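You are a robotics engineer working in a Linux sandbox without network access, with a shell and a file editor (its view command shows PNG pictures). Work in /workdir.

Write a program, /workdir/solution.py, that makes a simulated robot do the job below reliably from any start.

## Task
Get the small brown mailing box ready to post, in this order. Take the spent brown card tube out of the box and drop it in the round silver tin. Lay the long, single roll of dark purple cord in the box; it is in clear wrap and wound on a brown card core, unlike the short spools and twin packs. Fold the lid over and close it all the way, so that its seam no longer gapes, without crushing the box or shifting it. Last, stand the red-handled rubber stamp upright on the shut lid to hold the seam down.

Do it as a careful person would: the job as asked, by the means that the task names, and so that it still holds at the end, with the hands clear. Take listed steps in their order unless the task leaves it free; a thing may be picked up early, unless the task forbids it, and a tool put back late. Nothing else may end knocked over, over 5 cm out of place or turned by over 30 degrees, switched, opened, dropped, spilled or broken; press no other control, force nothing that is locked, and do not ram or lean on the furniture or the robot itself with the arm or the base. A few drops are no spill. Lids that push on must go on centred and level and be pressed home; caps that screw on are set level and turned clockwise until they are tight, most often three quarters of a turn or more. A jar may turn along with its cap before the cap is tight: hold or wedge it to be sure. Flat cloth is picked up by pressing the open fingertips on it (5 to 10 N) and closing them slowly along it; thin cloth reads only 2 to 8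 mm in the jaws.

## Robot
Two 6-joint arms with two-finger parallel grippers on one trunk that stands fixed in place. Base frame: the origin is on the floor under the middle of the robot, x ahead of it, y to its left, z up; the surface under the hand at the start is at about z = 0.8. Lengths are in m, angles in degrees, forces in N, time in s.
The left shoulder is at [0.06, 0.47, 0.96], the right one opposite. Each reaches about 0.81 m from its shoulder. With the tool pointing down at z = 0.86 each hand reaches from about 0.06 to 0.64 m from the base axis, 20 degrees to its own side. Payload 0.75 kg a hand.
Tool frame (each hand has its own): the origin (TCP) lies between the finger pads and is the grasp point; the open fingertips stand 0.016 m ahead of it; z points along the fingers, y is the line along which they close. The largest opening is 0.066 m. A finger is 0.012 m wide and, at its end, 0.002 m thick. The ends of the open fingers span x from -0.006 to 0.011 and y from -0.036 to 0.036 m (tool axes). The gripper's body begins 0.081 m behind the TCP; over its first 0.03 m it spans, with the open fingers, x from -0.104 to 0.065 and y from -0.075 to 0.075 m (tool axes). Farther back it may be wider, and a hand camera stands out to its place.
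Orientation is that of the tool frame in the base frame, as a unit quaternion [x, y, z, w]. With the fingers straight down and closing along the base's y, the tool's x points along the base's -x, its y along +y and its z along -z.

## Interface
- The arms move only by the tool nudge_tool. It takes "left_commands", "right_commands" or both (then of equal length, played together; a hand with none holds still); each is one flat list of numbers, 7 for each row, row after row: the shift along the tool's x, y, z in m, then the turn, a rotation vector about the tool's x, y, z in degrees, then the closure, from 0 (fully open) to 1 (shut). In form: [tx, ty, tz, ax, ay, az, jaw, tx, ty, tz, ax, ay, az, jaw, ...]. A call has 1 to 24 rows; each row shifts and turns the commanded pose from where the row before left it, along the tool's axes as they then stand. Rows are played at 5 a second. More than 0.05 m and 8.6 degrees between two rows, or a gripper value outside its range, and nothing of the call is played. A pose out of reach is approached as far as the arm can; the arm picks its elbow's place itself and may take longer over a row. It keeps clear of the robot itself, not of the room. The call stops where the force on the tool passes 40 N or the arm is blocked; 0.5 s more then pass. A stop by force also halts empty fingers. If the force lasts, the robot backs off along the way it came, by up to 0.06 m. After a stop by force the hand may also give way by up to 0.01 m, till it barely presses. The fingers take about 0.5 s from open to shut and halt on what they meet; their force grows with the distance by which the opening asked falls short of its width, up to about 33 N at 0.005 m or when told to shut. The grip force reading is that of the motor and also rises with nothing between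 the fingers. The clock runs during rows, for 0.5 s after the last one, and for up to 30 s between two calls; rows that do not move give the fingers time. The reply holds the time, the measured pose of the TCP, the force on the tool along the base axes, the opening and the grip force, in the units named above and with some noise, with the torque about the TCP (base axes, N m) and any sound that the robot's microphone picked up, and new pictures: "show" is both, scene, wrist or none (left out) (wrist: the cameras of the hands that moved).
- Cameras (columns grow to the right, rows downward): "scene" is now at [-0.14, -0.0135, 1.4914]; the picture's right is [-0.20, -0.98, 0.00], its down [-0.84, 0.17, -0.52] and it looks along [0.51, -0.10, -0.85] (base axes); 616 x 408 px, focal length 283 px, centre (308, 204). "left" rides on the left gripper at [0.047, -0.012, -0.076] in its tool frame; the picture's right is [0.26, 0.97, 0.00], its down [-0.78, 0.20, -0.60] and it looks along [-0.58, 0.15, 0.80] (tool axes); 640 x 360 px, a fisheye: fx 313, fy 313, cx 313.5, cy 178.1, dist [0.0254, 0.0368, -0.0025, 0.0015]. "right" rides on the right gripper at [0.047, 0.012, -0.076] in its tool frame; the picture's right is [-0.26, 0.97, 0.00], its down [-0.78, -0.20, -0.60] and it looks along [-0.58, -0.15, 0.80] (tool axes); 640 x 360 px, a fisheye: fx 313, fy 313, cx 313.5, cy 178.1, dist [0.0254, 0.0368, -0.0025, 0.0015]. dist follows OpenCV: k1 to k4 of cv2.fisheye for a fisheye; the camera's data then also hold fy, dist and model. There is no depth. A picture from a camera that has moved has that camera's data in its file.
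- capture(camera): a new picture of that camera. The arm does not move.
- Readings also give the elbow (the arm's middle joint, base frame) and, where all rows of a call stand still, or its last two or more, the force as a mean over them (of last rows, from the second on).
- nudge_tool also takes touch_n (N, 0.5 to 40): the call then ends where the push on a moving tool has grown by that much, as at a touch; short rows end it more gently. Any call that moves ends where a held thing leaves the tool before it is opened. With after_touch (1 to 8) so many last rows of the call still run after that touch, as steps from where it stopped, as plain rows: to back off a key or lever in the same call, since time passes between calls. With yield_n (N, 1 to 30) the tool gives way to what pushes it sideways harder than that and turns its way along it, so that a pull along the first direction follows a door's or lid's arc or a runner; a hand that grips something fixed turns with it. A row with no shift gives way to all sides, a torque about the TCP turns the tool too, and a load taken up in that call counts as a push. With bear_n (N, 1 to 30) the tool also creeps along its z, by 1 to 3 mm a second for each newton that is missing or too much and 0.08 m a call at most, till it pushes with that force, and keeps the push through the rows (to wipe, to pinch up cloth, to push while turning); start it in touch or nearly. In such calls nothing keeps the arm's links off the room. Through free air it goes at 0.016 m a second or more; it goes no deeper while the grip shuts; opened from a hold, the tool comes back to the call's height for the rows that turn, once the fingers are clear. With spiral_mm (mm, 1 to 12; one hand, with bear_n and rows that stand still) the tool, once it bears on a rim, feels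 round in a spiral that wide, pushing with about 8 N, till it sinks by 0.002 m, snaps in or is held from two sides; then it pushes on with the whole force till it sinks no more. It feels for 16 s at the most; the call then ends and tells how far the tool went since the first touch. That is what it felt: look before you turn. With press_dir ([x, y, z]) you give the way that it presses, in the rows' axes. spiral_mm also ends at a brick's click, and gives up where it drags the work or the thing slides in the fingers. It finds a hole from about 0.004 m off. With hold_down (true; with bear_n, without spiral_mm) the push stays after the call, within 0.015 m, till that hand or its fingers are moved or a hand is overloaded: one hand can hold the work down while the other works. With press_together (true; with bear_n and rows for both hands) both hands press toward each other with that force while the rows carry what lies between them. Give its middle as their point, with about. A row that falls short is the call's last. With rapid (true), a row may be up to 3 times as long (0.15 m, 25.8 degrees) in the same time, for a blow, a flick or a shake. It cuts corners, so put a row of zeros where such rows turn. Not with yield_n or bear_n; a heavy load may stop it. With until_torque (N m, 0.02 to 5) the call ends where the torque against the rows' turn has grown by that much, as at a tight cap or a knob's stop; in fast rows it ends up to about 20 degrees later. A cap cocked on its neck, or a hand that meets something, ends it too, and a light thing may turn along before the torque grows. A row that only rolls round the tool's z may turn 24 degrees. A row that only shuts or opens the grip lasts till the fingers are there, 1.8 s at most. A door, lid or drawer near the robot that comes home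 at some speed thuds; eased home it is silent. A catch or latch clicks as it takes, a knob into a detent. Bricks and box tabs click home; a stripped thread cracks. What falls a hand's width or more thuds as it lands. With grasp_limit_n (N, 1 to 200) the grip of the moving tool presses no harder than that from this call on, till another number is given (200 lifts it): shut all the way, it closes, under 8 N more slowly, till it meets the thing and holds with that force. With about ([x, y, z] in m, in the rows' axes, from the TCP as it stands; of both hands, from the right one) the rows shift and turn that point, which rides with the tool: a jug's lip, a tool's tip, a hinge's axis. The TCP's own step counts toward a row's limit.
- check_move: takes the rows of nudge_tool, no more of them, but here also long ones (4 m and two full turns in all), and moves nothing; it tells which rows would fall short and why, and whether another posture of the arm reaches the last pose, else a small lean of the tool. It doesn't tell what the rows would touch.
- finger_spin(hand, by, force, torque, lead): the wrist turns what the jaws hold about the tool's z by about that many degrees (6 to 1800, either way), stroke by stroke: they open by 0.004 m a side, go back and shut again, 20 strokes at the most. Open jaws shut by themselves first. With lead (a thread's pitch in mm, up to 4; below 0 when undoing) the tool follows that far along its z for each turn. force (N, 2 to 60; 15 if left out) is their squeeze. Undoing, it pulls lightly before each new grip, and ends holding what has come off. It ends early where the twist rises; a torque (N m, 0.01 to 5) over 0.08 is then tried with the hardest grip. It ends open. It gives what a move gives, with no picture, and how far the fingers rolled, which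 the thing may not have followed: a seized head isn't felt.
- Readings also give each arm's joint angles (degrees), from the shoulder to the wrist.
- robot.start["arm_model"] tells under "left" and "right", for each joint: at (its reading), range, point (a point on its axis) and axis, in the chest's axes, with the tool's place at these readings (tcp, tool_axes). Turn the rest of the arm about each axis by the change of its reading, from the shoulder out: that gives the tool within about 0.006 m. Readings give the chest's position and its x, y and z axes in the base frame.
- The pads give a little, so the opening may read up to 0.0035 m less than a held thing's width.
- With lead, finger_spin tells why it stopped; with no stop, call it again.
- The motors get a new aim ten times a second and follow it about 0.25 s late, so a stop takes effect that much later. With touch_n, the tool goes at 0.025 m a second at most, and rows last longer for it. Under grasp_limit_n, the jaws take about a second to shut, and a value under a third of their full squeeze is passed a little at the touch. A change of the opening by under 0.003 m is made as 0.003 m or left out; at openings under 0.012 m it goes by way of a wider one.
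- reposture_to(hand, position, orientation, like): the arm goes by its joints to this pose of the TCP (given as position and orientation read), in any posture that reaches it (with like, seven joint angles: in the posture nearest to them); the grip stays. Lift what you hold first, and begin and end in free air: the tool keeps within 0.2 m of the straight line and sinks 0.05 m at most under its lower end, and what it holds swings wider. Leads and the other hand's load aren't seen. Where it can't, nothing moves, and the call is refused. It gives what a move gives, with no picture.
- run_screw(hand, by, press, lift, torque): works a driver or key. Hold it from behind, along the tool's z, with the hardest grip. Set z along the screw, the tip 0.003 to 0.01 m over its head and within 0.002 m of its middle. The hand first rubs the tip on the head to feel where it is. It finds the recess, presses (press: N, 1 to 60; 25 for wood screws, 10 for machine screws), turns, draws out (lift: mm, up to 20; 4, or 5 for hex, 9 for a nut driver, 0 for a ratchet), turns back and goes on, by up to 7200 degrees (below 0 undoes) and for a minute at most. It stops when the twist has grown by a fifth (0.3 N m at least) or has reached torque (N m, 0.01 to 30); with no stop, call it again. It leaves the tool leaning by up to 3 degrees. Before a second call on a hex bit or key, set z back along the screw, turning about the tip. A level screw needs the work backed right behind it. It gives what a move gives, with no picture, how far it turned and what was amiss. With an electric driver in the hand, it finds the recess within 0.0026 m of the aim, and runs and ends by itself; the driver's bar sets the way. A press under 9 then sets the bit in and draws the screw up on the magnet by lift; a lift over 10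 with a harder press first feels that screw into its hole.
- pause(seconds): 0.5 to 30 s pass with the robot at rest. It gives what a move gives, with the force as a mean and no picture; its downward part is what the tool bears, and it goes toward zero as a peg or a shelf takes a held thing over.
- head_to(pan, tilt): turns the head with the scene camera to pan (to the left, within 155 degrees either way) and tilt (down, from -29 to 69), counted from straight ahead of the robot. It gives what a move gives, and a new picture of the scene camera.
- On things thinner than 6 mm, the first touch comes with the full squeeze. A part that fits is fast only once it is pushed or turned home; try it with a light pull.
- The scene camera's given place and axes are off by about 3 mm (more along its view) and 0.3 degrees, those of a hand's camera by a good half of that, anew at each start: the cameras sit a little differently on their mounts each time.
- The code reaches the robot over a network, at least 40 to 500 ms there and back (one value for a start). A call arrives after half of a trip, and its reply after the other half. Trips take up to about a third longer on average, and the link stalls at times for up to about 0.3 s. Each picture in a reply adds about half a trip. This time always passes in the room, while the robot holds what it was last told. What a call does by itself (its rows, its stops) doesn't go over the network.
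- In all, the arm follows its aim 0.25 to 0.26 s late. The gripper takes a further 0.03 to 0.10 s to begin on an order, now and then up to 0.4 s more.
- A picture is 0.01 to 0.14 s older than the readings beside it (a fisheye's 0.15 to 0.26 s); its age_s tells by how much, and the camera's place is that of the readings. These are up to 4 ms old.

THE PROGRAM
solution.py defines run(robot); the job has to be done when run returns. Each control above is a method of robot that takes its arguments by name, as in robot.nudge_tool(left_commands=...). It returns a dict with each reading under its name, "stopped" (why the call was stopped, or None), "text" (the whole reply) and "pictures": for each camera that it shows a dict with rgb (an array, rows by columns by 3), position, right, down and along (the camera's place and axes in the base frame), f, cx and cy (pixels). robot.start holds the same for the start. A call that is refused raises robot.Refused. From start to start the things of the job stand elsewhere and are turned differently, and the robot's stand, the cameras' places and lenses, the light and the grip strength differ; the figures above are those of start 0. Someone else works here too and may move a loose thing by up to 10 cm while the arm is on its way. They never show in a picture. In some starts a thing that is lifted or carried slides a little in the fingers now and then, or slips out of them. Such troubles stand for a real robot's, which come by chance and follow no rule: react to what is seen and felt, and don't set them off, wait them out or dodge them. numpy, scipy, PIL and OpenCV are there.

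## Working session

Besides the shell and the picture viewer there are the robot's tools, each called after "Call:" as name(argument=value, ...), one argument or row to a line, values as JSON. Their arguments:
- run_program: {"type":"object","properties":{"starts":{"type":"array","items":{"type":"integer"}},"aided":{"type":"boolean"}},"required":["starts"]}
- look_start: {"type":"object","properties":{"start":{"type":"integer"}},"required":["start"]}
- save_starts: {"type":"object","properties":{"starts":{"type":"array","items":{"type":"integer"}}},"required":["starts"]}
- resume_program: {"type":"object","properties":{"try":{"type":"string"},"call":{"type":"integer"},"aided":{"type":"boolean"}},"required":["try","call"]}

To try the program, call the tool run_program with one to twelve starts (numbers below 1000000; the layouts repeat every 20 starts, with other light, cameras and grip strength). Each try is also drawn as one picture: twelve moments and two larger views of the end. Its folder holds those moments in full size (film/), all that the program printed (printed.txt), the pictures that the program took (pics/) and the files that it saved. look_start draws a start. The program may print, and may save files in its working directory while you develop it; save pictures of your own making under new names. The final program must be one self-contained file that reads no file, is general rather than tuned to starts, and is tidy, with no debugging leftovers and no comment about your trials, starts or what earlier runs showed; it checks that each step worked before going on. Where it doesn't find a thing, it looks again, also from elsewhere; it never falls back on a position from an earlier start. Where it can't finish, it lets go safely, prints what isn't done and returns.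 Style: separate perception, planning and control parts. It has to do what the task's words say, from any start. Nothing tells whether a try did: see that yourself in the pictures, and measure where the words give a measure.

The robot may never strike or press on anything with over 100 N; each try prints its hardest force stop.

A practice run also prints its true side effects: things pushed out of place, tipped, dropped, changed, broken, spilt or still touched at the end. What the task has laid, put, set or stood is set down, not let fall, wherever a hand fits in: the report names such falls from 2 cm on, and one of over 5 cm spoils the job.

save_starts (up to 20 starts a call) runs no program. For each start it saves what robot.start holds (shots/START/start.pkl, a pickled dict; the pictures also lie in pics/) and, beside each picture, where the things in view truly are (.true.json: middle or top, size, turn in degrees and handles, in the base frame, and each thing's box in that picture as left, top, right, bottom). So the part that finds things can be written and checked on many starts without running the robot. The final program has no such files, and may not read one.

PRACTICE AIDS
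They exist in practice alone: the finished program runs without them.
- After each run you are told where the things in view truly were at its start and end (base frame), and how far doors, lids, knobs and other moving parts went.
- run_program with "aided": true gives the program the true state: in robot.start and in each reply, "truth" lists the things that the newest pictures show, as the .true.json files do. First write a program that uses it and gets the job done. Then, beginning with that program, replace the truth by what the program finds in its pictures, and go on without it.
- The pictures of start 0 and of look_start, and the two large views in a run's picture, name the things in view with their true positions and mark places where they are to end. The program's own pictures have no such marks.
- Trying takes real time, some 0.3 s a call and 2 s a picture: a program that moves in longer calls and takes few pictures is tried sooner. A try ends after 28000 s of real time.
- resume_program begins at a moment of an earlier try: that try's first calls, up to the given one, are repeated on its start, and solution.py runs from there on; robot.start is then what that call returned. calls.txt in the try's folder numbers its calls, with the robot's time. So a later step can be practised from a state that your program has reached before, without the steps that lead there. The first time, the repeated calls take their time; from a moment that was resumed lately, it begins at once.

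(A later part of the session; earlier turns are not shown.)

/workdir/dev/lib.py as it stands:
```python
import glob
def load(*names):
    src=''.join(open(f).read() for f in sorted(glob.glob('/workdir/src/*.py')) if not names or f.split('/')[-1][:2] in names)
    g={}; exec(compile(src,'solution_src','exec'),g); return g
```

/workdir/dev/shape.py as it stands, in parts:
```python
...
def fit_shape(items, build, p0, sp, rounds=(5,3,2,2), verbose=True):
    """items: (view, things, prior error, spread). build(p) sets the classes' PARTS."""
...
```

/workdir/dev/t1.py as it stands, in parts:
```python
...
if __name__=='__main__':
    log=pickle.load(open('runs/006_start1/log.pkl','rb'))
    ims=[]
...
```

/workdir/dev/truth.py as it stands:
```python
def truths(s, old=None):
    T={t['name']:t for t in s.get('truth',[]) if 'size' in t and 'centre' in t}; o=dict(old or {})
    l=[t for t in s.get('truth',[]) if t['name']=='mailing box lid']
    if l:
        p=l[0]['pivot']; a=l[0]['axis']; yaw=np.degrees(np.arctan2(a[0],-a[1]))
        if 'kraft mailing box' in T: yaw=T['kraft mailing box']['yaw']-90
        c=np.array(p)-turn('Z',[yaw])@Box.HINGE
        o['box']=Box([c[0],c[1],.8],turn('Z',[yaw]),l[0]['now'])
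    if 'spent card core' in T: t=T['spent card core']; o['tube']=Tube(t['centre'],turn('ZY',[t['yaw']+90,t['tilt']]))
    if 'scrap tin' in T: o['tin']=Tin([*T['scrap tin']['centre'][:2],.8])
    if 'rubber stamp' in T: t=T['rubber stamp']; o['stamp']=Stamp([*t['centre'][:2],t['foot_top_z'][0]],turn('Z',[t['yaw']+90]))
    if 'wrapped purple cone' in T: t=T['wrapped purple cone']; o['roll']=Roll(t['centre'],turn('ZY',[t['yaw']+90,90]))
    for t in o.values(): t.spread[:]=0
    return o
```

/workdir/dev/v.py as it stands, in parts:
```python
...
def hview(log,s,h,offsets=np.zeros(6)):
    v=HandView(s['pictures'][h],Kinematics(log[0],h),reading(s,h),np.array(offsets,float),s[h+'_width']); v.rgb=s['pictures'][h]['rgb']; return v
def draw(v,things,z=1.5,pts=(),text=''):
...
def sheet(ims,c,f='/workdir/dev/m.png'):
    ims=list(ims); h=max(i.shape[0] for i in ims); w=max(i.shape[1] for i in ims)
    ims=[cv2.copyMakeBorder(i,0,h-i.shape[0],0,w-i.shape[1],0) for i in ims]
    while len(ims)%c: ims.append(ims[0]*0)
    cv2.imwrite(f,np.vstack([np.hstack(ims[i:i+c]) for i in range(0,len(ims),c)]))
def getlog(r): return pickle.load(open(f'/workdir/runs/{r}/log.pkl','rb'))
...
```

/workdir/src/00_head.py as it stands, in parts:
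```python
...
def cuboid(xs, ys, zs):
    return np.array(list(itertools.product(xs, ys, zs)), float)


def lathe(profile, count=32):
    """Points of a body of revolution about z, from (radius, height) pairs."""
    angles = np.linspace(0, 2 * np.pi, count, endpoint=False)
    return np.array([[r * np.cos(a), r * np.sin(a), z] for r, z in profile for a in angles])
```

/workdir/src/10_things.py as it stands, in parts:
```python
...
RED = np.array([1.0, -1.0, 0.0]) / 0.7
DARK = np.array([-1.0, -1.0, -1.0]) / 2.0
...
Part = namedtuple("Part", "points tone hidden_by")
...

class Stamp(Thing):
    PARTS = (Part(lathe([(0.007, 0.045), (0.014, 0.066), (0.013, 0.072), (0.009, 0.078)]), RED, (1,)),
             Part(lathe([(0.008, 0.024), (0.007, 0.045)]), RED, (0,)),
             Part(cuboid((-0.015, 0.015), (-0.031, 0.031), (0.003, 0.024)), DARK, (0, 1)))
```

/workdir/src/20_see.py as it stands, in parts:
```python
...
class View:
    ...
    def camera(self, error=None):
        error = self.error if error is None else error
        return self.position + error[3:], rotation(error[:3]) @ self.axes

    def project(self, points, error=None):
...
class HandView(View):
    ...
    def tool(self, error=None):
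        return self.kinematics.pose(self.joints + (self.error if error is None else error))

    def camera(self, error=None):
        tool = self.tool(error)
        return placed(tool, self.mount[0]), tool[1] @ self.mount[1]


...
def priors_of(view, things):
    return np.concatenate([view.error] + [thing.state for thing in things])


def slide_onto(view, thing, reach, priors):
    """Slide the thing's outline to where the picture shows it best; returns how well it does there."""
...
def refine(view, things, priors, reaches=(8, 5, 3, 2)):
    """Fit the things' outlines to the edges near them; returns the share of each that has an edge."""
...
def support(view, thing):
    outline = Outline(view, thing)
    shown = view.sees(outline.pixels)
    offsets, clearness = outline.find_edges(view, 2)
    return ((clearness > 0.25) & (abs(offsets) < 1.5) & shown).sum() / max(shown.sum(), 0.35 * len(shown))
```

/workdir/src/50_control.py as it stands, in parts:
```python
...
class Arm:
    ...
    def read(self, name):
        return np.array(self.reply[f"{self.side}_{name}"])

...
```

View /workdir/dev/m.png

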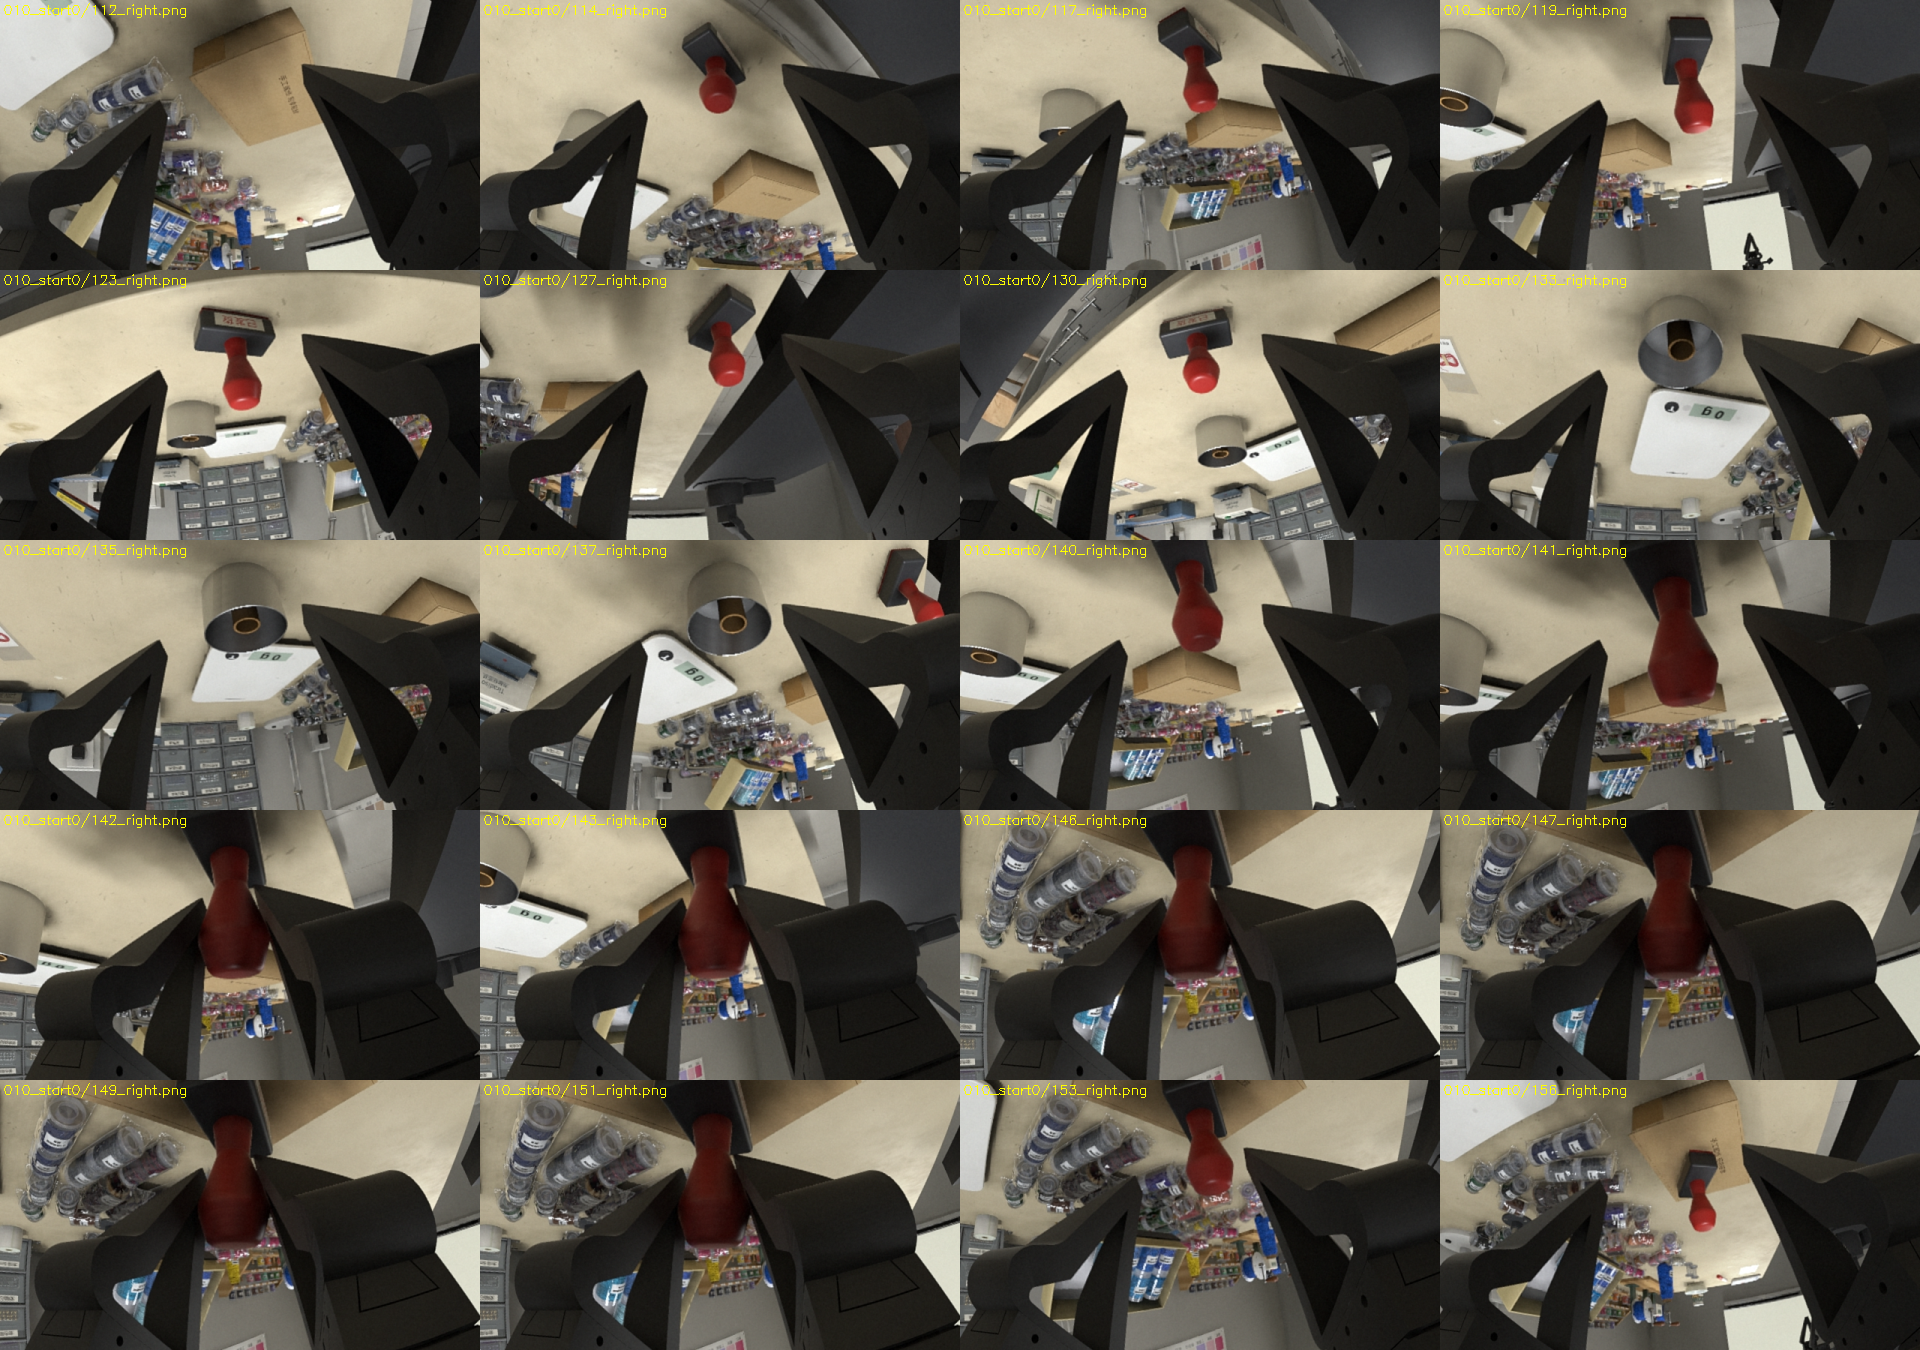

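```bash
cd /workdir && python3 - <<'E'
import sys; sys.path.insert(0,'dev')
from shape import *
def build(p):
    r0,z0,r1,z1,r2,z2,r3,z3,r4,z4,r5,bx,by,bz0,bz1,ch=p
    Stamp.PARTS=(Part(lathe([(r1,z1),(r2,z2),(r3,z3),(r4,z4),(r5,.078)]),RED,(1,)),Part(lathe([(r0,z0),(r0,z0+.006),(r1,z1)]),RED,(0,)),
      Part(np.r_[cuboid((-bx,bx),(-by,by),(bz0,bz1-ch)),cuboid((ch-bx,bx-ch),(ch-by,by-ch),(bz1,))],DARK,(0,1)))
p0=[.007,.024,.006,.038,.0115,.058,.0125,.066,.009,.076,.004,.015,.031,.002,.022,.002]; build(p0)
log=getlog('010_start0'); T=truths(log[1]); items=[]; off=np.array([.6,-.8,.6,-.7,-1.1,6.]); sp=np.array([.5,.5,.7,.7,.7,.7])
V=[s for s in log if 'right' in s['pictures']]; print(len(V))
for s in V[-20:][1:7]+V[-20:][10:12]:
    v=hview(log,s,'right',off); v.spread=sp*2; pr=priors_of(v,[T['stamp']]); slide_onto(v,T['stamp'],24,pr); q=refine(v,[T['stamp']],pr); items.append((v,[T['stamp']],off,sp)); print(q,v.error.round(1))
p=fit_shape(items,build,p0,[.002,.003,.002,.005,.002,.004,.002,.003,.002,.001,.002,.0007,.0007,.002,.003,.001],rounds=(8,5,3,2,2))
ims=[]
for v,*_ in items:
    c=v.project(T['stamp'].state[:3]+[0,0,.04])*2.6; x=int(c[0])-240; ims.append(draw(v,[T['stamp']],2.6)[:600,x:x+480]); print(round(support(v,T['stamp']),2),v.error.round(1),((v.tool()[0]-v.tool(off)[0])*1e3).round(1))
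sheet(ims,4)
E
```

```text
20
[np.float64(0.6376811594202898)] [ 1.4 -1.6  1.3 -0.4 -2.   5.6]
[np.float64(0.6535947712418301)] [ 1.6 -1.2  0.6 -0.7 -1.1  5.7]
[np.float64(0.6941176470588235)] [ 0.4 -1.3  1.3 -1.  -2.   6.7]
[np.float64(0.7094972067039106)] [ 0.6 -0.1  0.2  0.7 -2.3  5.3]
[np.float64(0.7564102564102564)] [-0.  -1.   0.8 -0.8 -1.3  6.4]
[np.float64(0.70625)] [ 0.2  0.5  0.   0.3 -2.   5.3]
[np.float64(0.774390243902439)] [ 0.9  0.2  0.1 -0.8 -1.7  5.6]
[np.float64(0.717391304347826)] [ 0.7 -0.7  0.9 -0.3 -1.8  6.3]
8 rms 0.75 [ 8.  23.7  6.3 38.7 13.1 62.1 13.5 65.3  9.8 76.5  4.6 14.3 29.7  2.5 24.5  2. ]
5 rms 0.51 [ 8.3 23.9  6.3 38.9 13.4 62.4 13.6 65.1 10.  76.4  4.3 14.3 29.7  2.4 24.3  1.7]
3 rms 0.39 [ 8.4 24.   6.4 39.1 13.5 62.4 13.6 64.9 10.  76.4  4.3 14.4 29.7  2.3 24.2  1.5]
2 rms 0.33 [ 8.5 24.1  6.5 39.2 13.4 62.1 13.6 64.9 10.  76.3  4.3 14.4 29.7  2.2 24.1  1.6]
2 rms 0.32 [ 8.6 24.1  6.5 39.4 13.4 62.  13.6 64.9 10.  76.4  4.3 14.4 29.8  2.3 24.1  1.6]
sd [0.1  0.58 0.17 0.75 0.25 1.01 0.16 0.71 0.14 0.43 1.57 0.09 0.16 0.66 0.76 0.59]
0.85 [ 1.4 -0.7  0.4 -0.4 -1.5  6. ] [-2.4  5.   0.4]
0.86 [ 1.5 -1.1  0.5 -0.6 -1.3  5.8] [-2.3  3.7  2.6]
0.93 [ 0.6 -1.2  1.1 -0.9 -2.   6. ] [ 0.1 -2.  -1.2]
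0.98 [ 1.6 -0.4  0.4 -0.1 -1.5  5.9] [-5.9  4.9 -1.8]
0.99 [ 0.7 -1.   0.9 -0.9 -1.7  5.9] [ 0.8 -0.5 -0.4]
0.96 [ 1.  -0.2  0.5 -0.3 -2.3  6.1] [-1.9  5.3 -3.5]
0.99 [ 1.  -1.3  1.2 -1.  -2.3  6. ] [-0.2 -1.6 -0.2]
0.94 [ 1.4 -1.2  1.5 -0.6 -3.2  6.2] [-0.8 -3.1 -1.7]
```

View /workdir/dev/m.png

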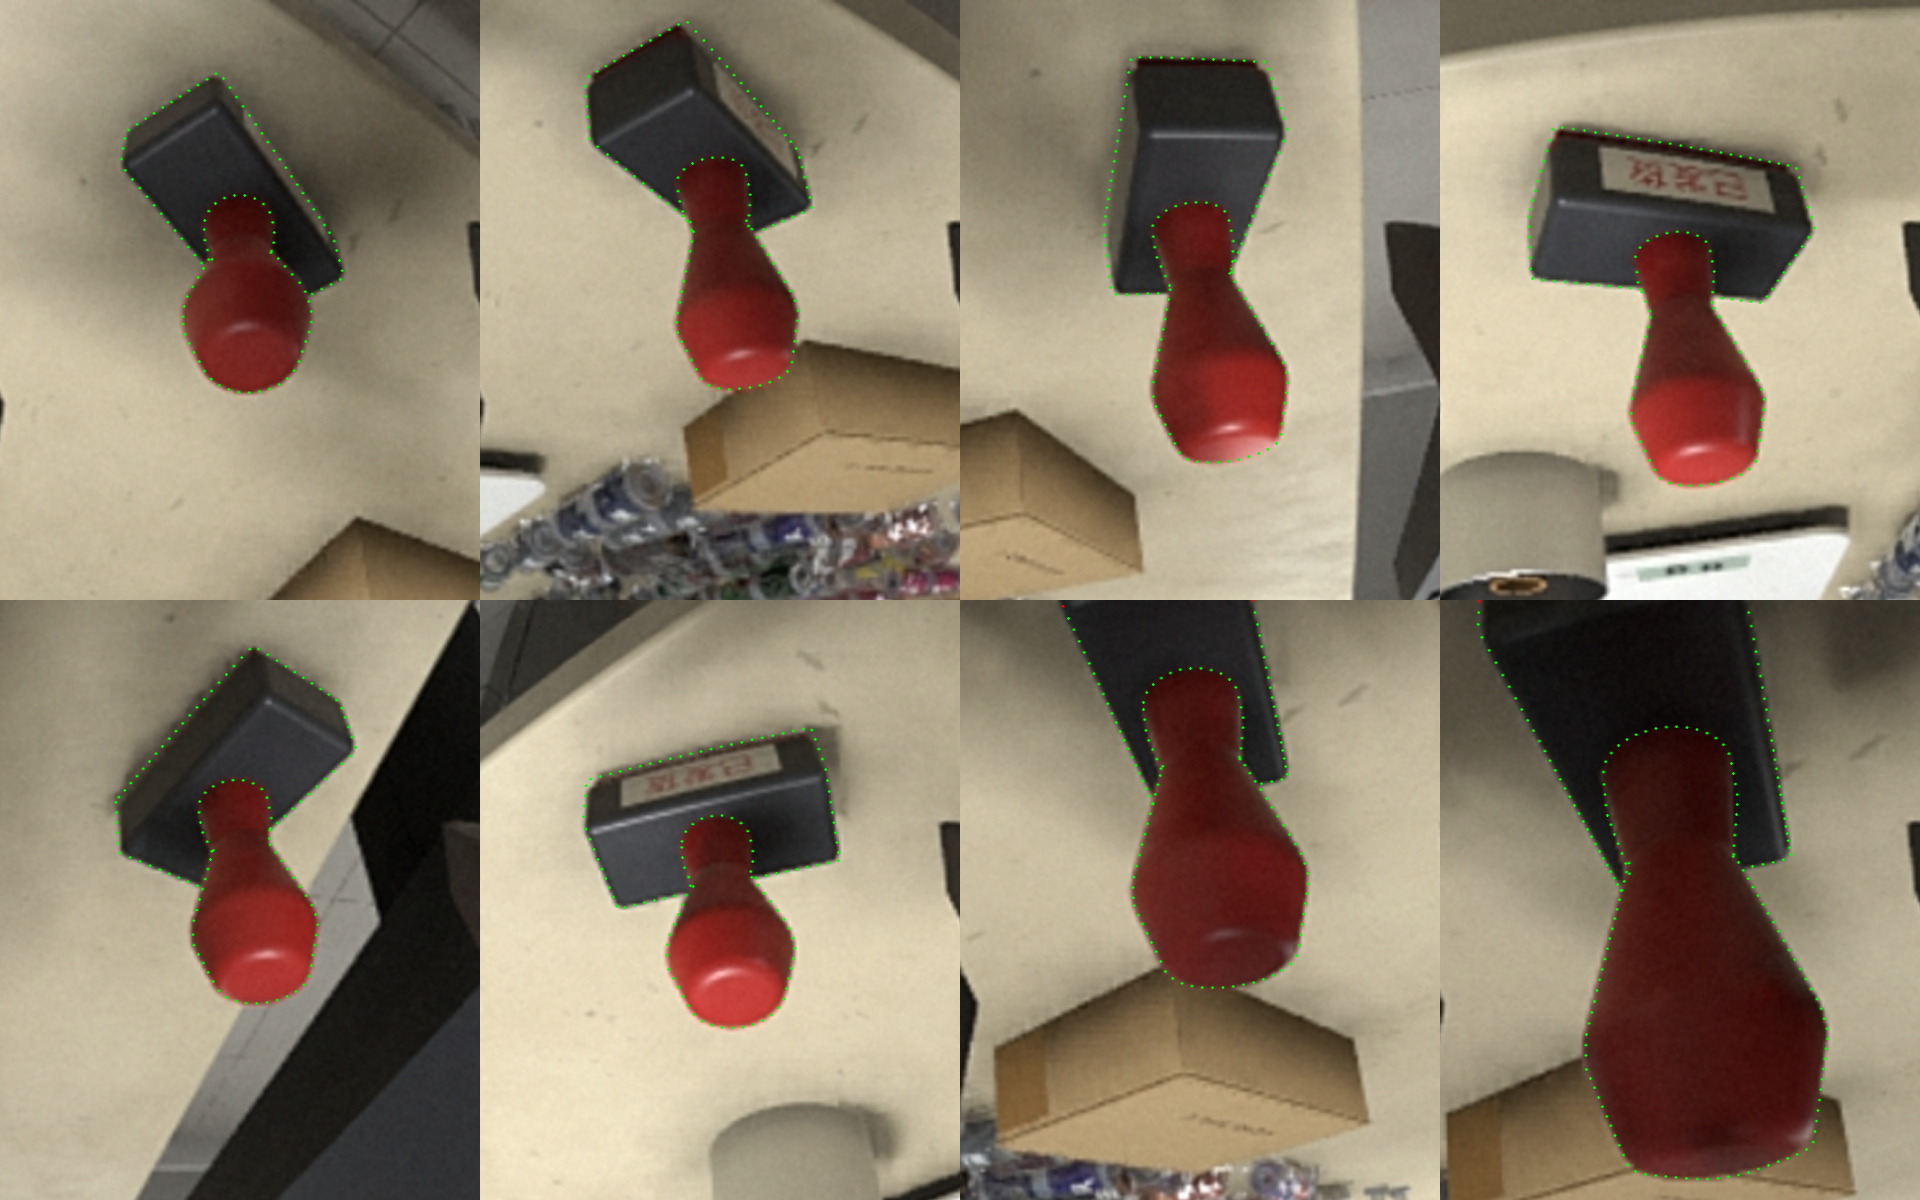

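```bash
cd /workdir && python3 - <<'E'
p='src/10_things.py'; s=open(p).read()
a=s.index('class Stamp')
s=s[:a]+'''class Stamp(Thing):
    PARTS = (Part(lathe([(0.0065, 0.0395), (0.0136, 0.062), (0.0137, 0.065), (0.0101, 0.0764), (0.004, 0.078)]),
                  RED, (1,)),
             Part(lathe([(0.0087, 0.024), (0.0085, 0.03), (0.0065, 0.0395)]), RED, (0,)),
             Part(cuboid((-0.0145, 0.0145), (-0.03, 0.03), (0.002, 0.0235)), DARK, (0, 1)))


'''
open(p,'w').write(s)
E
python3 - <<'E'
import sys; sys.path.insert(0,'dev')
from v import *
ims=[]
def crop(v,t,z,w=480,h=480,things=None):
    c=v.project(t.state[:3])*z; im=draw(v,things if things is not None else [t],z); im=cv2.copyMakeBorder(im,h,h,w,w,0); x,y=int(c[0])+w//2,int(c[1])+h//2; return im[y:y+h,x:x+w]
for r,off in (('008_start0',[-.3,.5,-.4,.8,1,-3.2]),('008_start5',[0,.4,0,-.2,0,-.5]),('006_start1',[0,-.2,.5,-.2,-.3,-.2]),('006_start2',[-.2,-.2,.3,-.7,-1,-2.8]),('003_start0',[-.5,.6,-.6,1.2,1.1,-4])):
    log=getlog(r); T=truths(log[0]); n=0
    for i,s in enumerate(log):
        if 'left' in s['pictures']:
            T=truths(s,T); v=hview(log,s,'left',off); c=T['roll'].state[:3]; d=np.linalg.norm(v.camera()[0]-c); px=v.project(c)
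            if .105<d<.26 and 10<px[1]<250 and 180<px[0]<450 and s['left_width']>.06 and n<3: ims.append(crop(v,T['roll'],min(4,d*17),things=[])); n+=1; cv2.putText(ims[-1],f'{r} {i}',(4,16),0,.5,(0,255,255),1)
sheet(ims[:12],4)
E
```

```text
(no output)
```

View /workdir/dev/m.png

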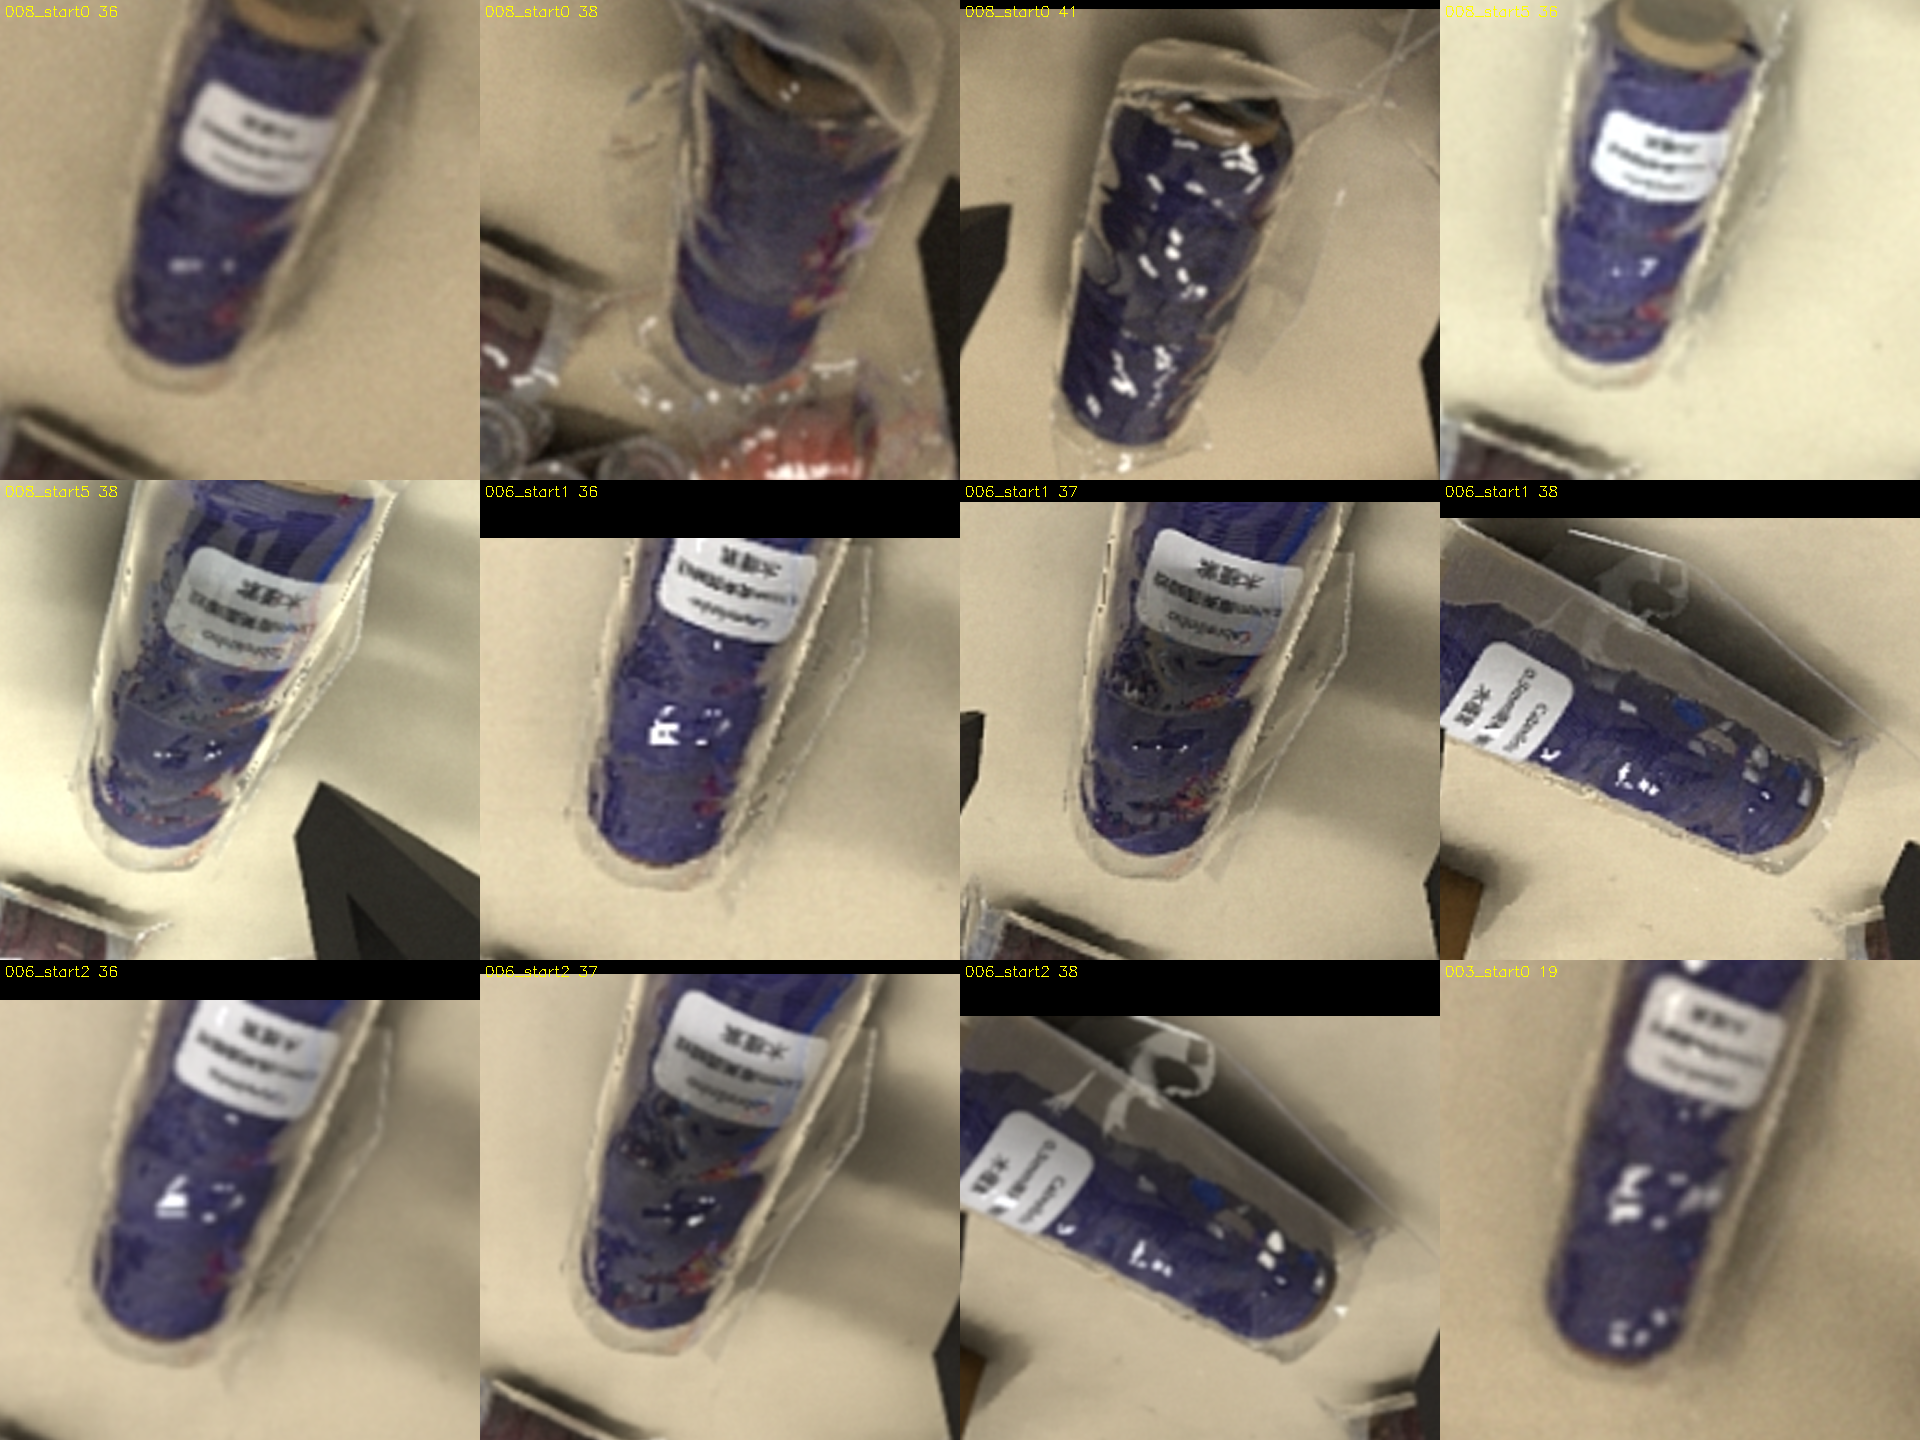

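```bash
cd /workdir; wc -l src/*.py dev/*.py; cat src/00_head.py src/10_things.py
```

```text
   70 src/00_head.py
   99 src/10_things.py
  221 src/20_see.py
   87 src/40_plan.py
   68 src/50_control.py
   16 dev/an2.py
   27 dev/an3.py
   57 dev/base.py
   28 dev/common.py
   81 dev/ctl0.py
  116 dev/efit.py
   17 dev/exp1.py
   42 dev/exp2.py
   27 dev/exp3.py
   40 dev/exp4.py
   63 dev/exp5.py
   22 dev/exp6.py
   27 dev/exp7.py
   21 dev/fing.py
   26 dev/kin.py
    4 dev/lib.py
   18 dev/mont.py
   29 dev/rec.py
   29 dev/shape.py
   12 dev/t1.py
   43 dev/t2.py
   47 dev/t3.py
   14 dev/tab.py
   47 dev/truecam.py
   15 dev/truestart.py
   14 dev/truth.py
   29 dev/v.py
 1456 total
"""Pack a mailing box: card tube into the tin, cord roll into the box, lid shut, stamp on top.

Perception fits the outlines of the things' shapes to the pictures, which also gives the error
of each hand's pose readings. Planning picks poses and routes that are in reach and clear of the
things. Control plays them on the soft arms. The job ties these together and checks every step.
Lengths are in metres and angles in degrees; a pose is a pair (position, rotation matrix).
"""
import functools
import itertools
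from collections import namedtuple

import cv2
import numpy as np
from scipy.optimize import least_squares
from scipy.spatial.transform import Rotation

# ======================================================================== geometry

TABLE = 0.8
UP = np.array([0.0, 0.0, 1.0])


def rotation(vector):
    return cv2.Rodrigues(np.radians(vector, dtype=float))[0]


def turn(axes, angles):
    """Turns about the named axes, each as the turns before it have left it."""
    return functools.reduce(np.matmul, [rotation([angle * (axis == name) for name in "XYZ"])
                                        for axis, angle in zip(axes, angles)])


def rotation_vector(matrix):
    return Rotation.from_matrix(matrix).as_rotvec(degrees=True)


def unit(vectors):
    return vectors / (np.linalg.norm(vectors, axis=-1, keepdims=True) + 1e-12)


def attitude(yaw, lean=0.0, side=0.0):
    """Tool axes with the fingers down, then tipped ahead by lean and to the left by side."""
    return turn("ZYX", [yaw, -lean, side]) @ np.diag([-1.0, 1.0, -1.0])


def moved(pose, shift):
    return pose[0] + shift, pose[1]


def placed(pose, points):
    return pose[0] + np.asarray(points) @ pose[1].T


def between(start, end, step, degrees):
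    """Poses on the straight way to end, at most step and degrees apart; start is left out."""
    shift, twist = end[0] - start[0], rotation_vector(start[1].T @ end[1])
    count = int(max(1, np.ceil(np.linalg.norm(shift) / step), np.ceil(np.linalg.norm(twist) / degrees)))
    return [(start[0] + shift * k / count, start[1] @ rotation(twist * k / count)) for k in range(1, count + 1)]


def cuboid(xs, ys, zs):
    return np.array(list(itertools.product(xs, ys, zs)), float)


def lathe(profile, count=32):
    """Points of a body of revolution about z, from (radius, height) pairs."""
    angles = np.linspace(0, 2 * np.pi, count, endpoint=False)
    return np.array([[r * np.cos(a), r * np.sin(a), z] for r, z in profile for a in angles])


# ======================================================================== the things

# A tone is a weighted sum of the logarithms of red, green and blue. It is higher inside a part
# than around it, by about 1 across a clear edge, whatever the exposure and the colour cast.
KRAFT = np.array([0.6, 0.0, -1.0]) / 0.3
DEEP_BROWN = np.array([0.75, 0.0, -1.0]) / 0.3
RED = np.array([1.0, -1.0, 0.0]) / 0.7
DARK = np.array([-1.0, -1.0, -1.0]) / 2.0
PURPLE = np.array([-0.5, -0.5, 1.0]) / 0.45
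STEEL = np.array([-1.0, 0.0, 0.85]) / 0.25
SHADE = np.array([-1.0, -1.0, -1.0]) / 0.7

# A convex part: its corner points, its tone, and the thing's other parts that hide its outline.
Part = namedtuple("Part", "points tone hidden_by")
# A cuboid between two opposite corners, which are given in the frame of its pose.
Block = namedtuple("Block", "pose low high")


class Thing:
    """A known shape. Its state is its position and a rotation vector that is added to its axes;
    spread tells how far off each of these numbers may be."""

    PARTS = ()

    def __init__(self, position, axes=np.eye(3)):
        self.state, self.axes = np.r_[position, 0.0, 0.0, 0.0], axes
        self.spread = np.zeros(6)

    def pose(self, state=None):
        state = self.state if state is None else state
        return state[:3].copy(), rotation(state[3:6]) @ self.axes

    def corners(self, state=None):
        pose = self.pose(state)
        return [placed(pose, part.points) for part in self.PARTS]

    def blocks(self):
        """Blocks that hold all of the thing's matter."""
        return [Block(self.pose(), part.points.min(0), part.points.max(0)) for part in self.PARTS]


class Box(Thing):
    """Its x runs from the hinge to the seam; the lid's angle is a seventh number of its state."""

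    DEPTH, WIDTH, HEIGHT, FLOOR, WALL = 0.104, 0.14, 0.042, 0.004, 0.003
    HINGE = np.array([-DEPTH / 2, 0.0, HEIGHT + 0.001])
    PARTS = (Part(cuboid((-DEPTH / 2, DEPTH / 2), (-WIDTH / 2, WIDTH / 2), (0, HEIGHT)), KRAFT, (1, 2)),
             Part(cuboid((0, 0.1075), (-WIDTH / 2, WIDTH / 2), (-0.001, 0.001)), KRAFT, (0, 2)),
             Part(cuboid((0.1055, 0.1075), (-0.059, 0.059), (-0.02, 0)), KRAFT, (0, 1)))

    def __init__(self, position, axes=np.eye(3), angle=0.0):
        super().__init__(position, axes)
        self.state, self.spread = np.r_[self.state, angle], np.zeros(7)

    def lid(self, state=None):
        """The lid's frame: at the hinge, x along the lid and z out of its top."""
        state = self.state if state is None else state
        pose = self.pose(state)
        return placed(pose, self.HINGE), pose[1] @ rotation([0, -state[6], 0])

    def corners(self, state=None):
        frames = self.pose(state), self.lid(state), self.lid(state)
        return [placed(frame, part.points) for frame, part in zip(frames, self.PARTS)]

    def blocks(self):
        x, y, z, wall = self.DEPTH / 2, self.WIDTH / 2, self.HEIGHT, self.WALL
        body = [((-x, -y, 0), (x, y, self.FLOOR)), ((-x, -y, 0), (wall - x, y, z)), ((x - wall, -y, 0), (x, y, z)),
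                ((-x, -y, 0), (x, wall - y, z)), ((-x, y - wall, 0), (x, y, z))]
        return ([Block(self.pose(), *ends) for ends in body]
                + [Block(self.lid(), part.points.min(0), part.points.max(0)) for part in self.PARTS[1:]])


class Tube(Thing):
    RADIUS, LENGTH = 0.0115, 0.042
    PARTS = (Part(lathe([(RADIUS, -LENGTH / 2), (RADIUS, LENGTH / 2)]), DEEP_BROWN, ()),)


class Tin(Thing):
    RADIUS, HEIGHT = 0.036, 0.05
    PARTS = (Part(lathe([(RADIUS - 0.001, HEIGHT)]), STEEL, ()),
             Part(lathe([(RADIUS, 0), (RADIUS, HEIGHT)]), SHADE, ()))

    def blocks(self):
        return [Block((self.state[:3], turn("Z", [angle])), (self.RADIUS - 0.002, -0.01, 0),
                      (self.RADIUS, 0.01, self.HEIGHT)) for angle in range(0, 360, 30)]


class Roll(Thing):
    RADIUS, LENGTH = 0.014, 0.08
    PARTS = (Part(lathe([(RADIUS, -LENGTH / 2), (RADIUS, LENGTH / 2)]), PURPLE, ()),)


class Stamp(Thing):
    PARTS = (Part(lathe([(0.0065, 0.0395), (0.0136, 0.062), (0.0137, 0.065), (0.0101, 0.0764), (0.004, 0.078)]),
                  RED, (1,)),
             Part(lathe([(0.0087, 0.024), (0.0085, 0.03), (0.0065, 0.0395)]), RED, (0,)),
             Part(cuboid((-0.0145, 0.0145), (-0.03, 0.03), (0.002, 0.0235)), DARK, (0, 1)))
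```

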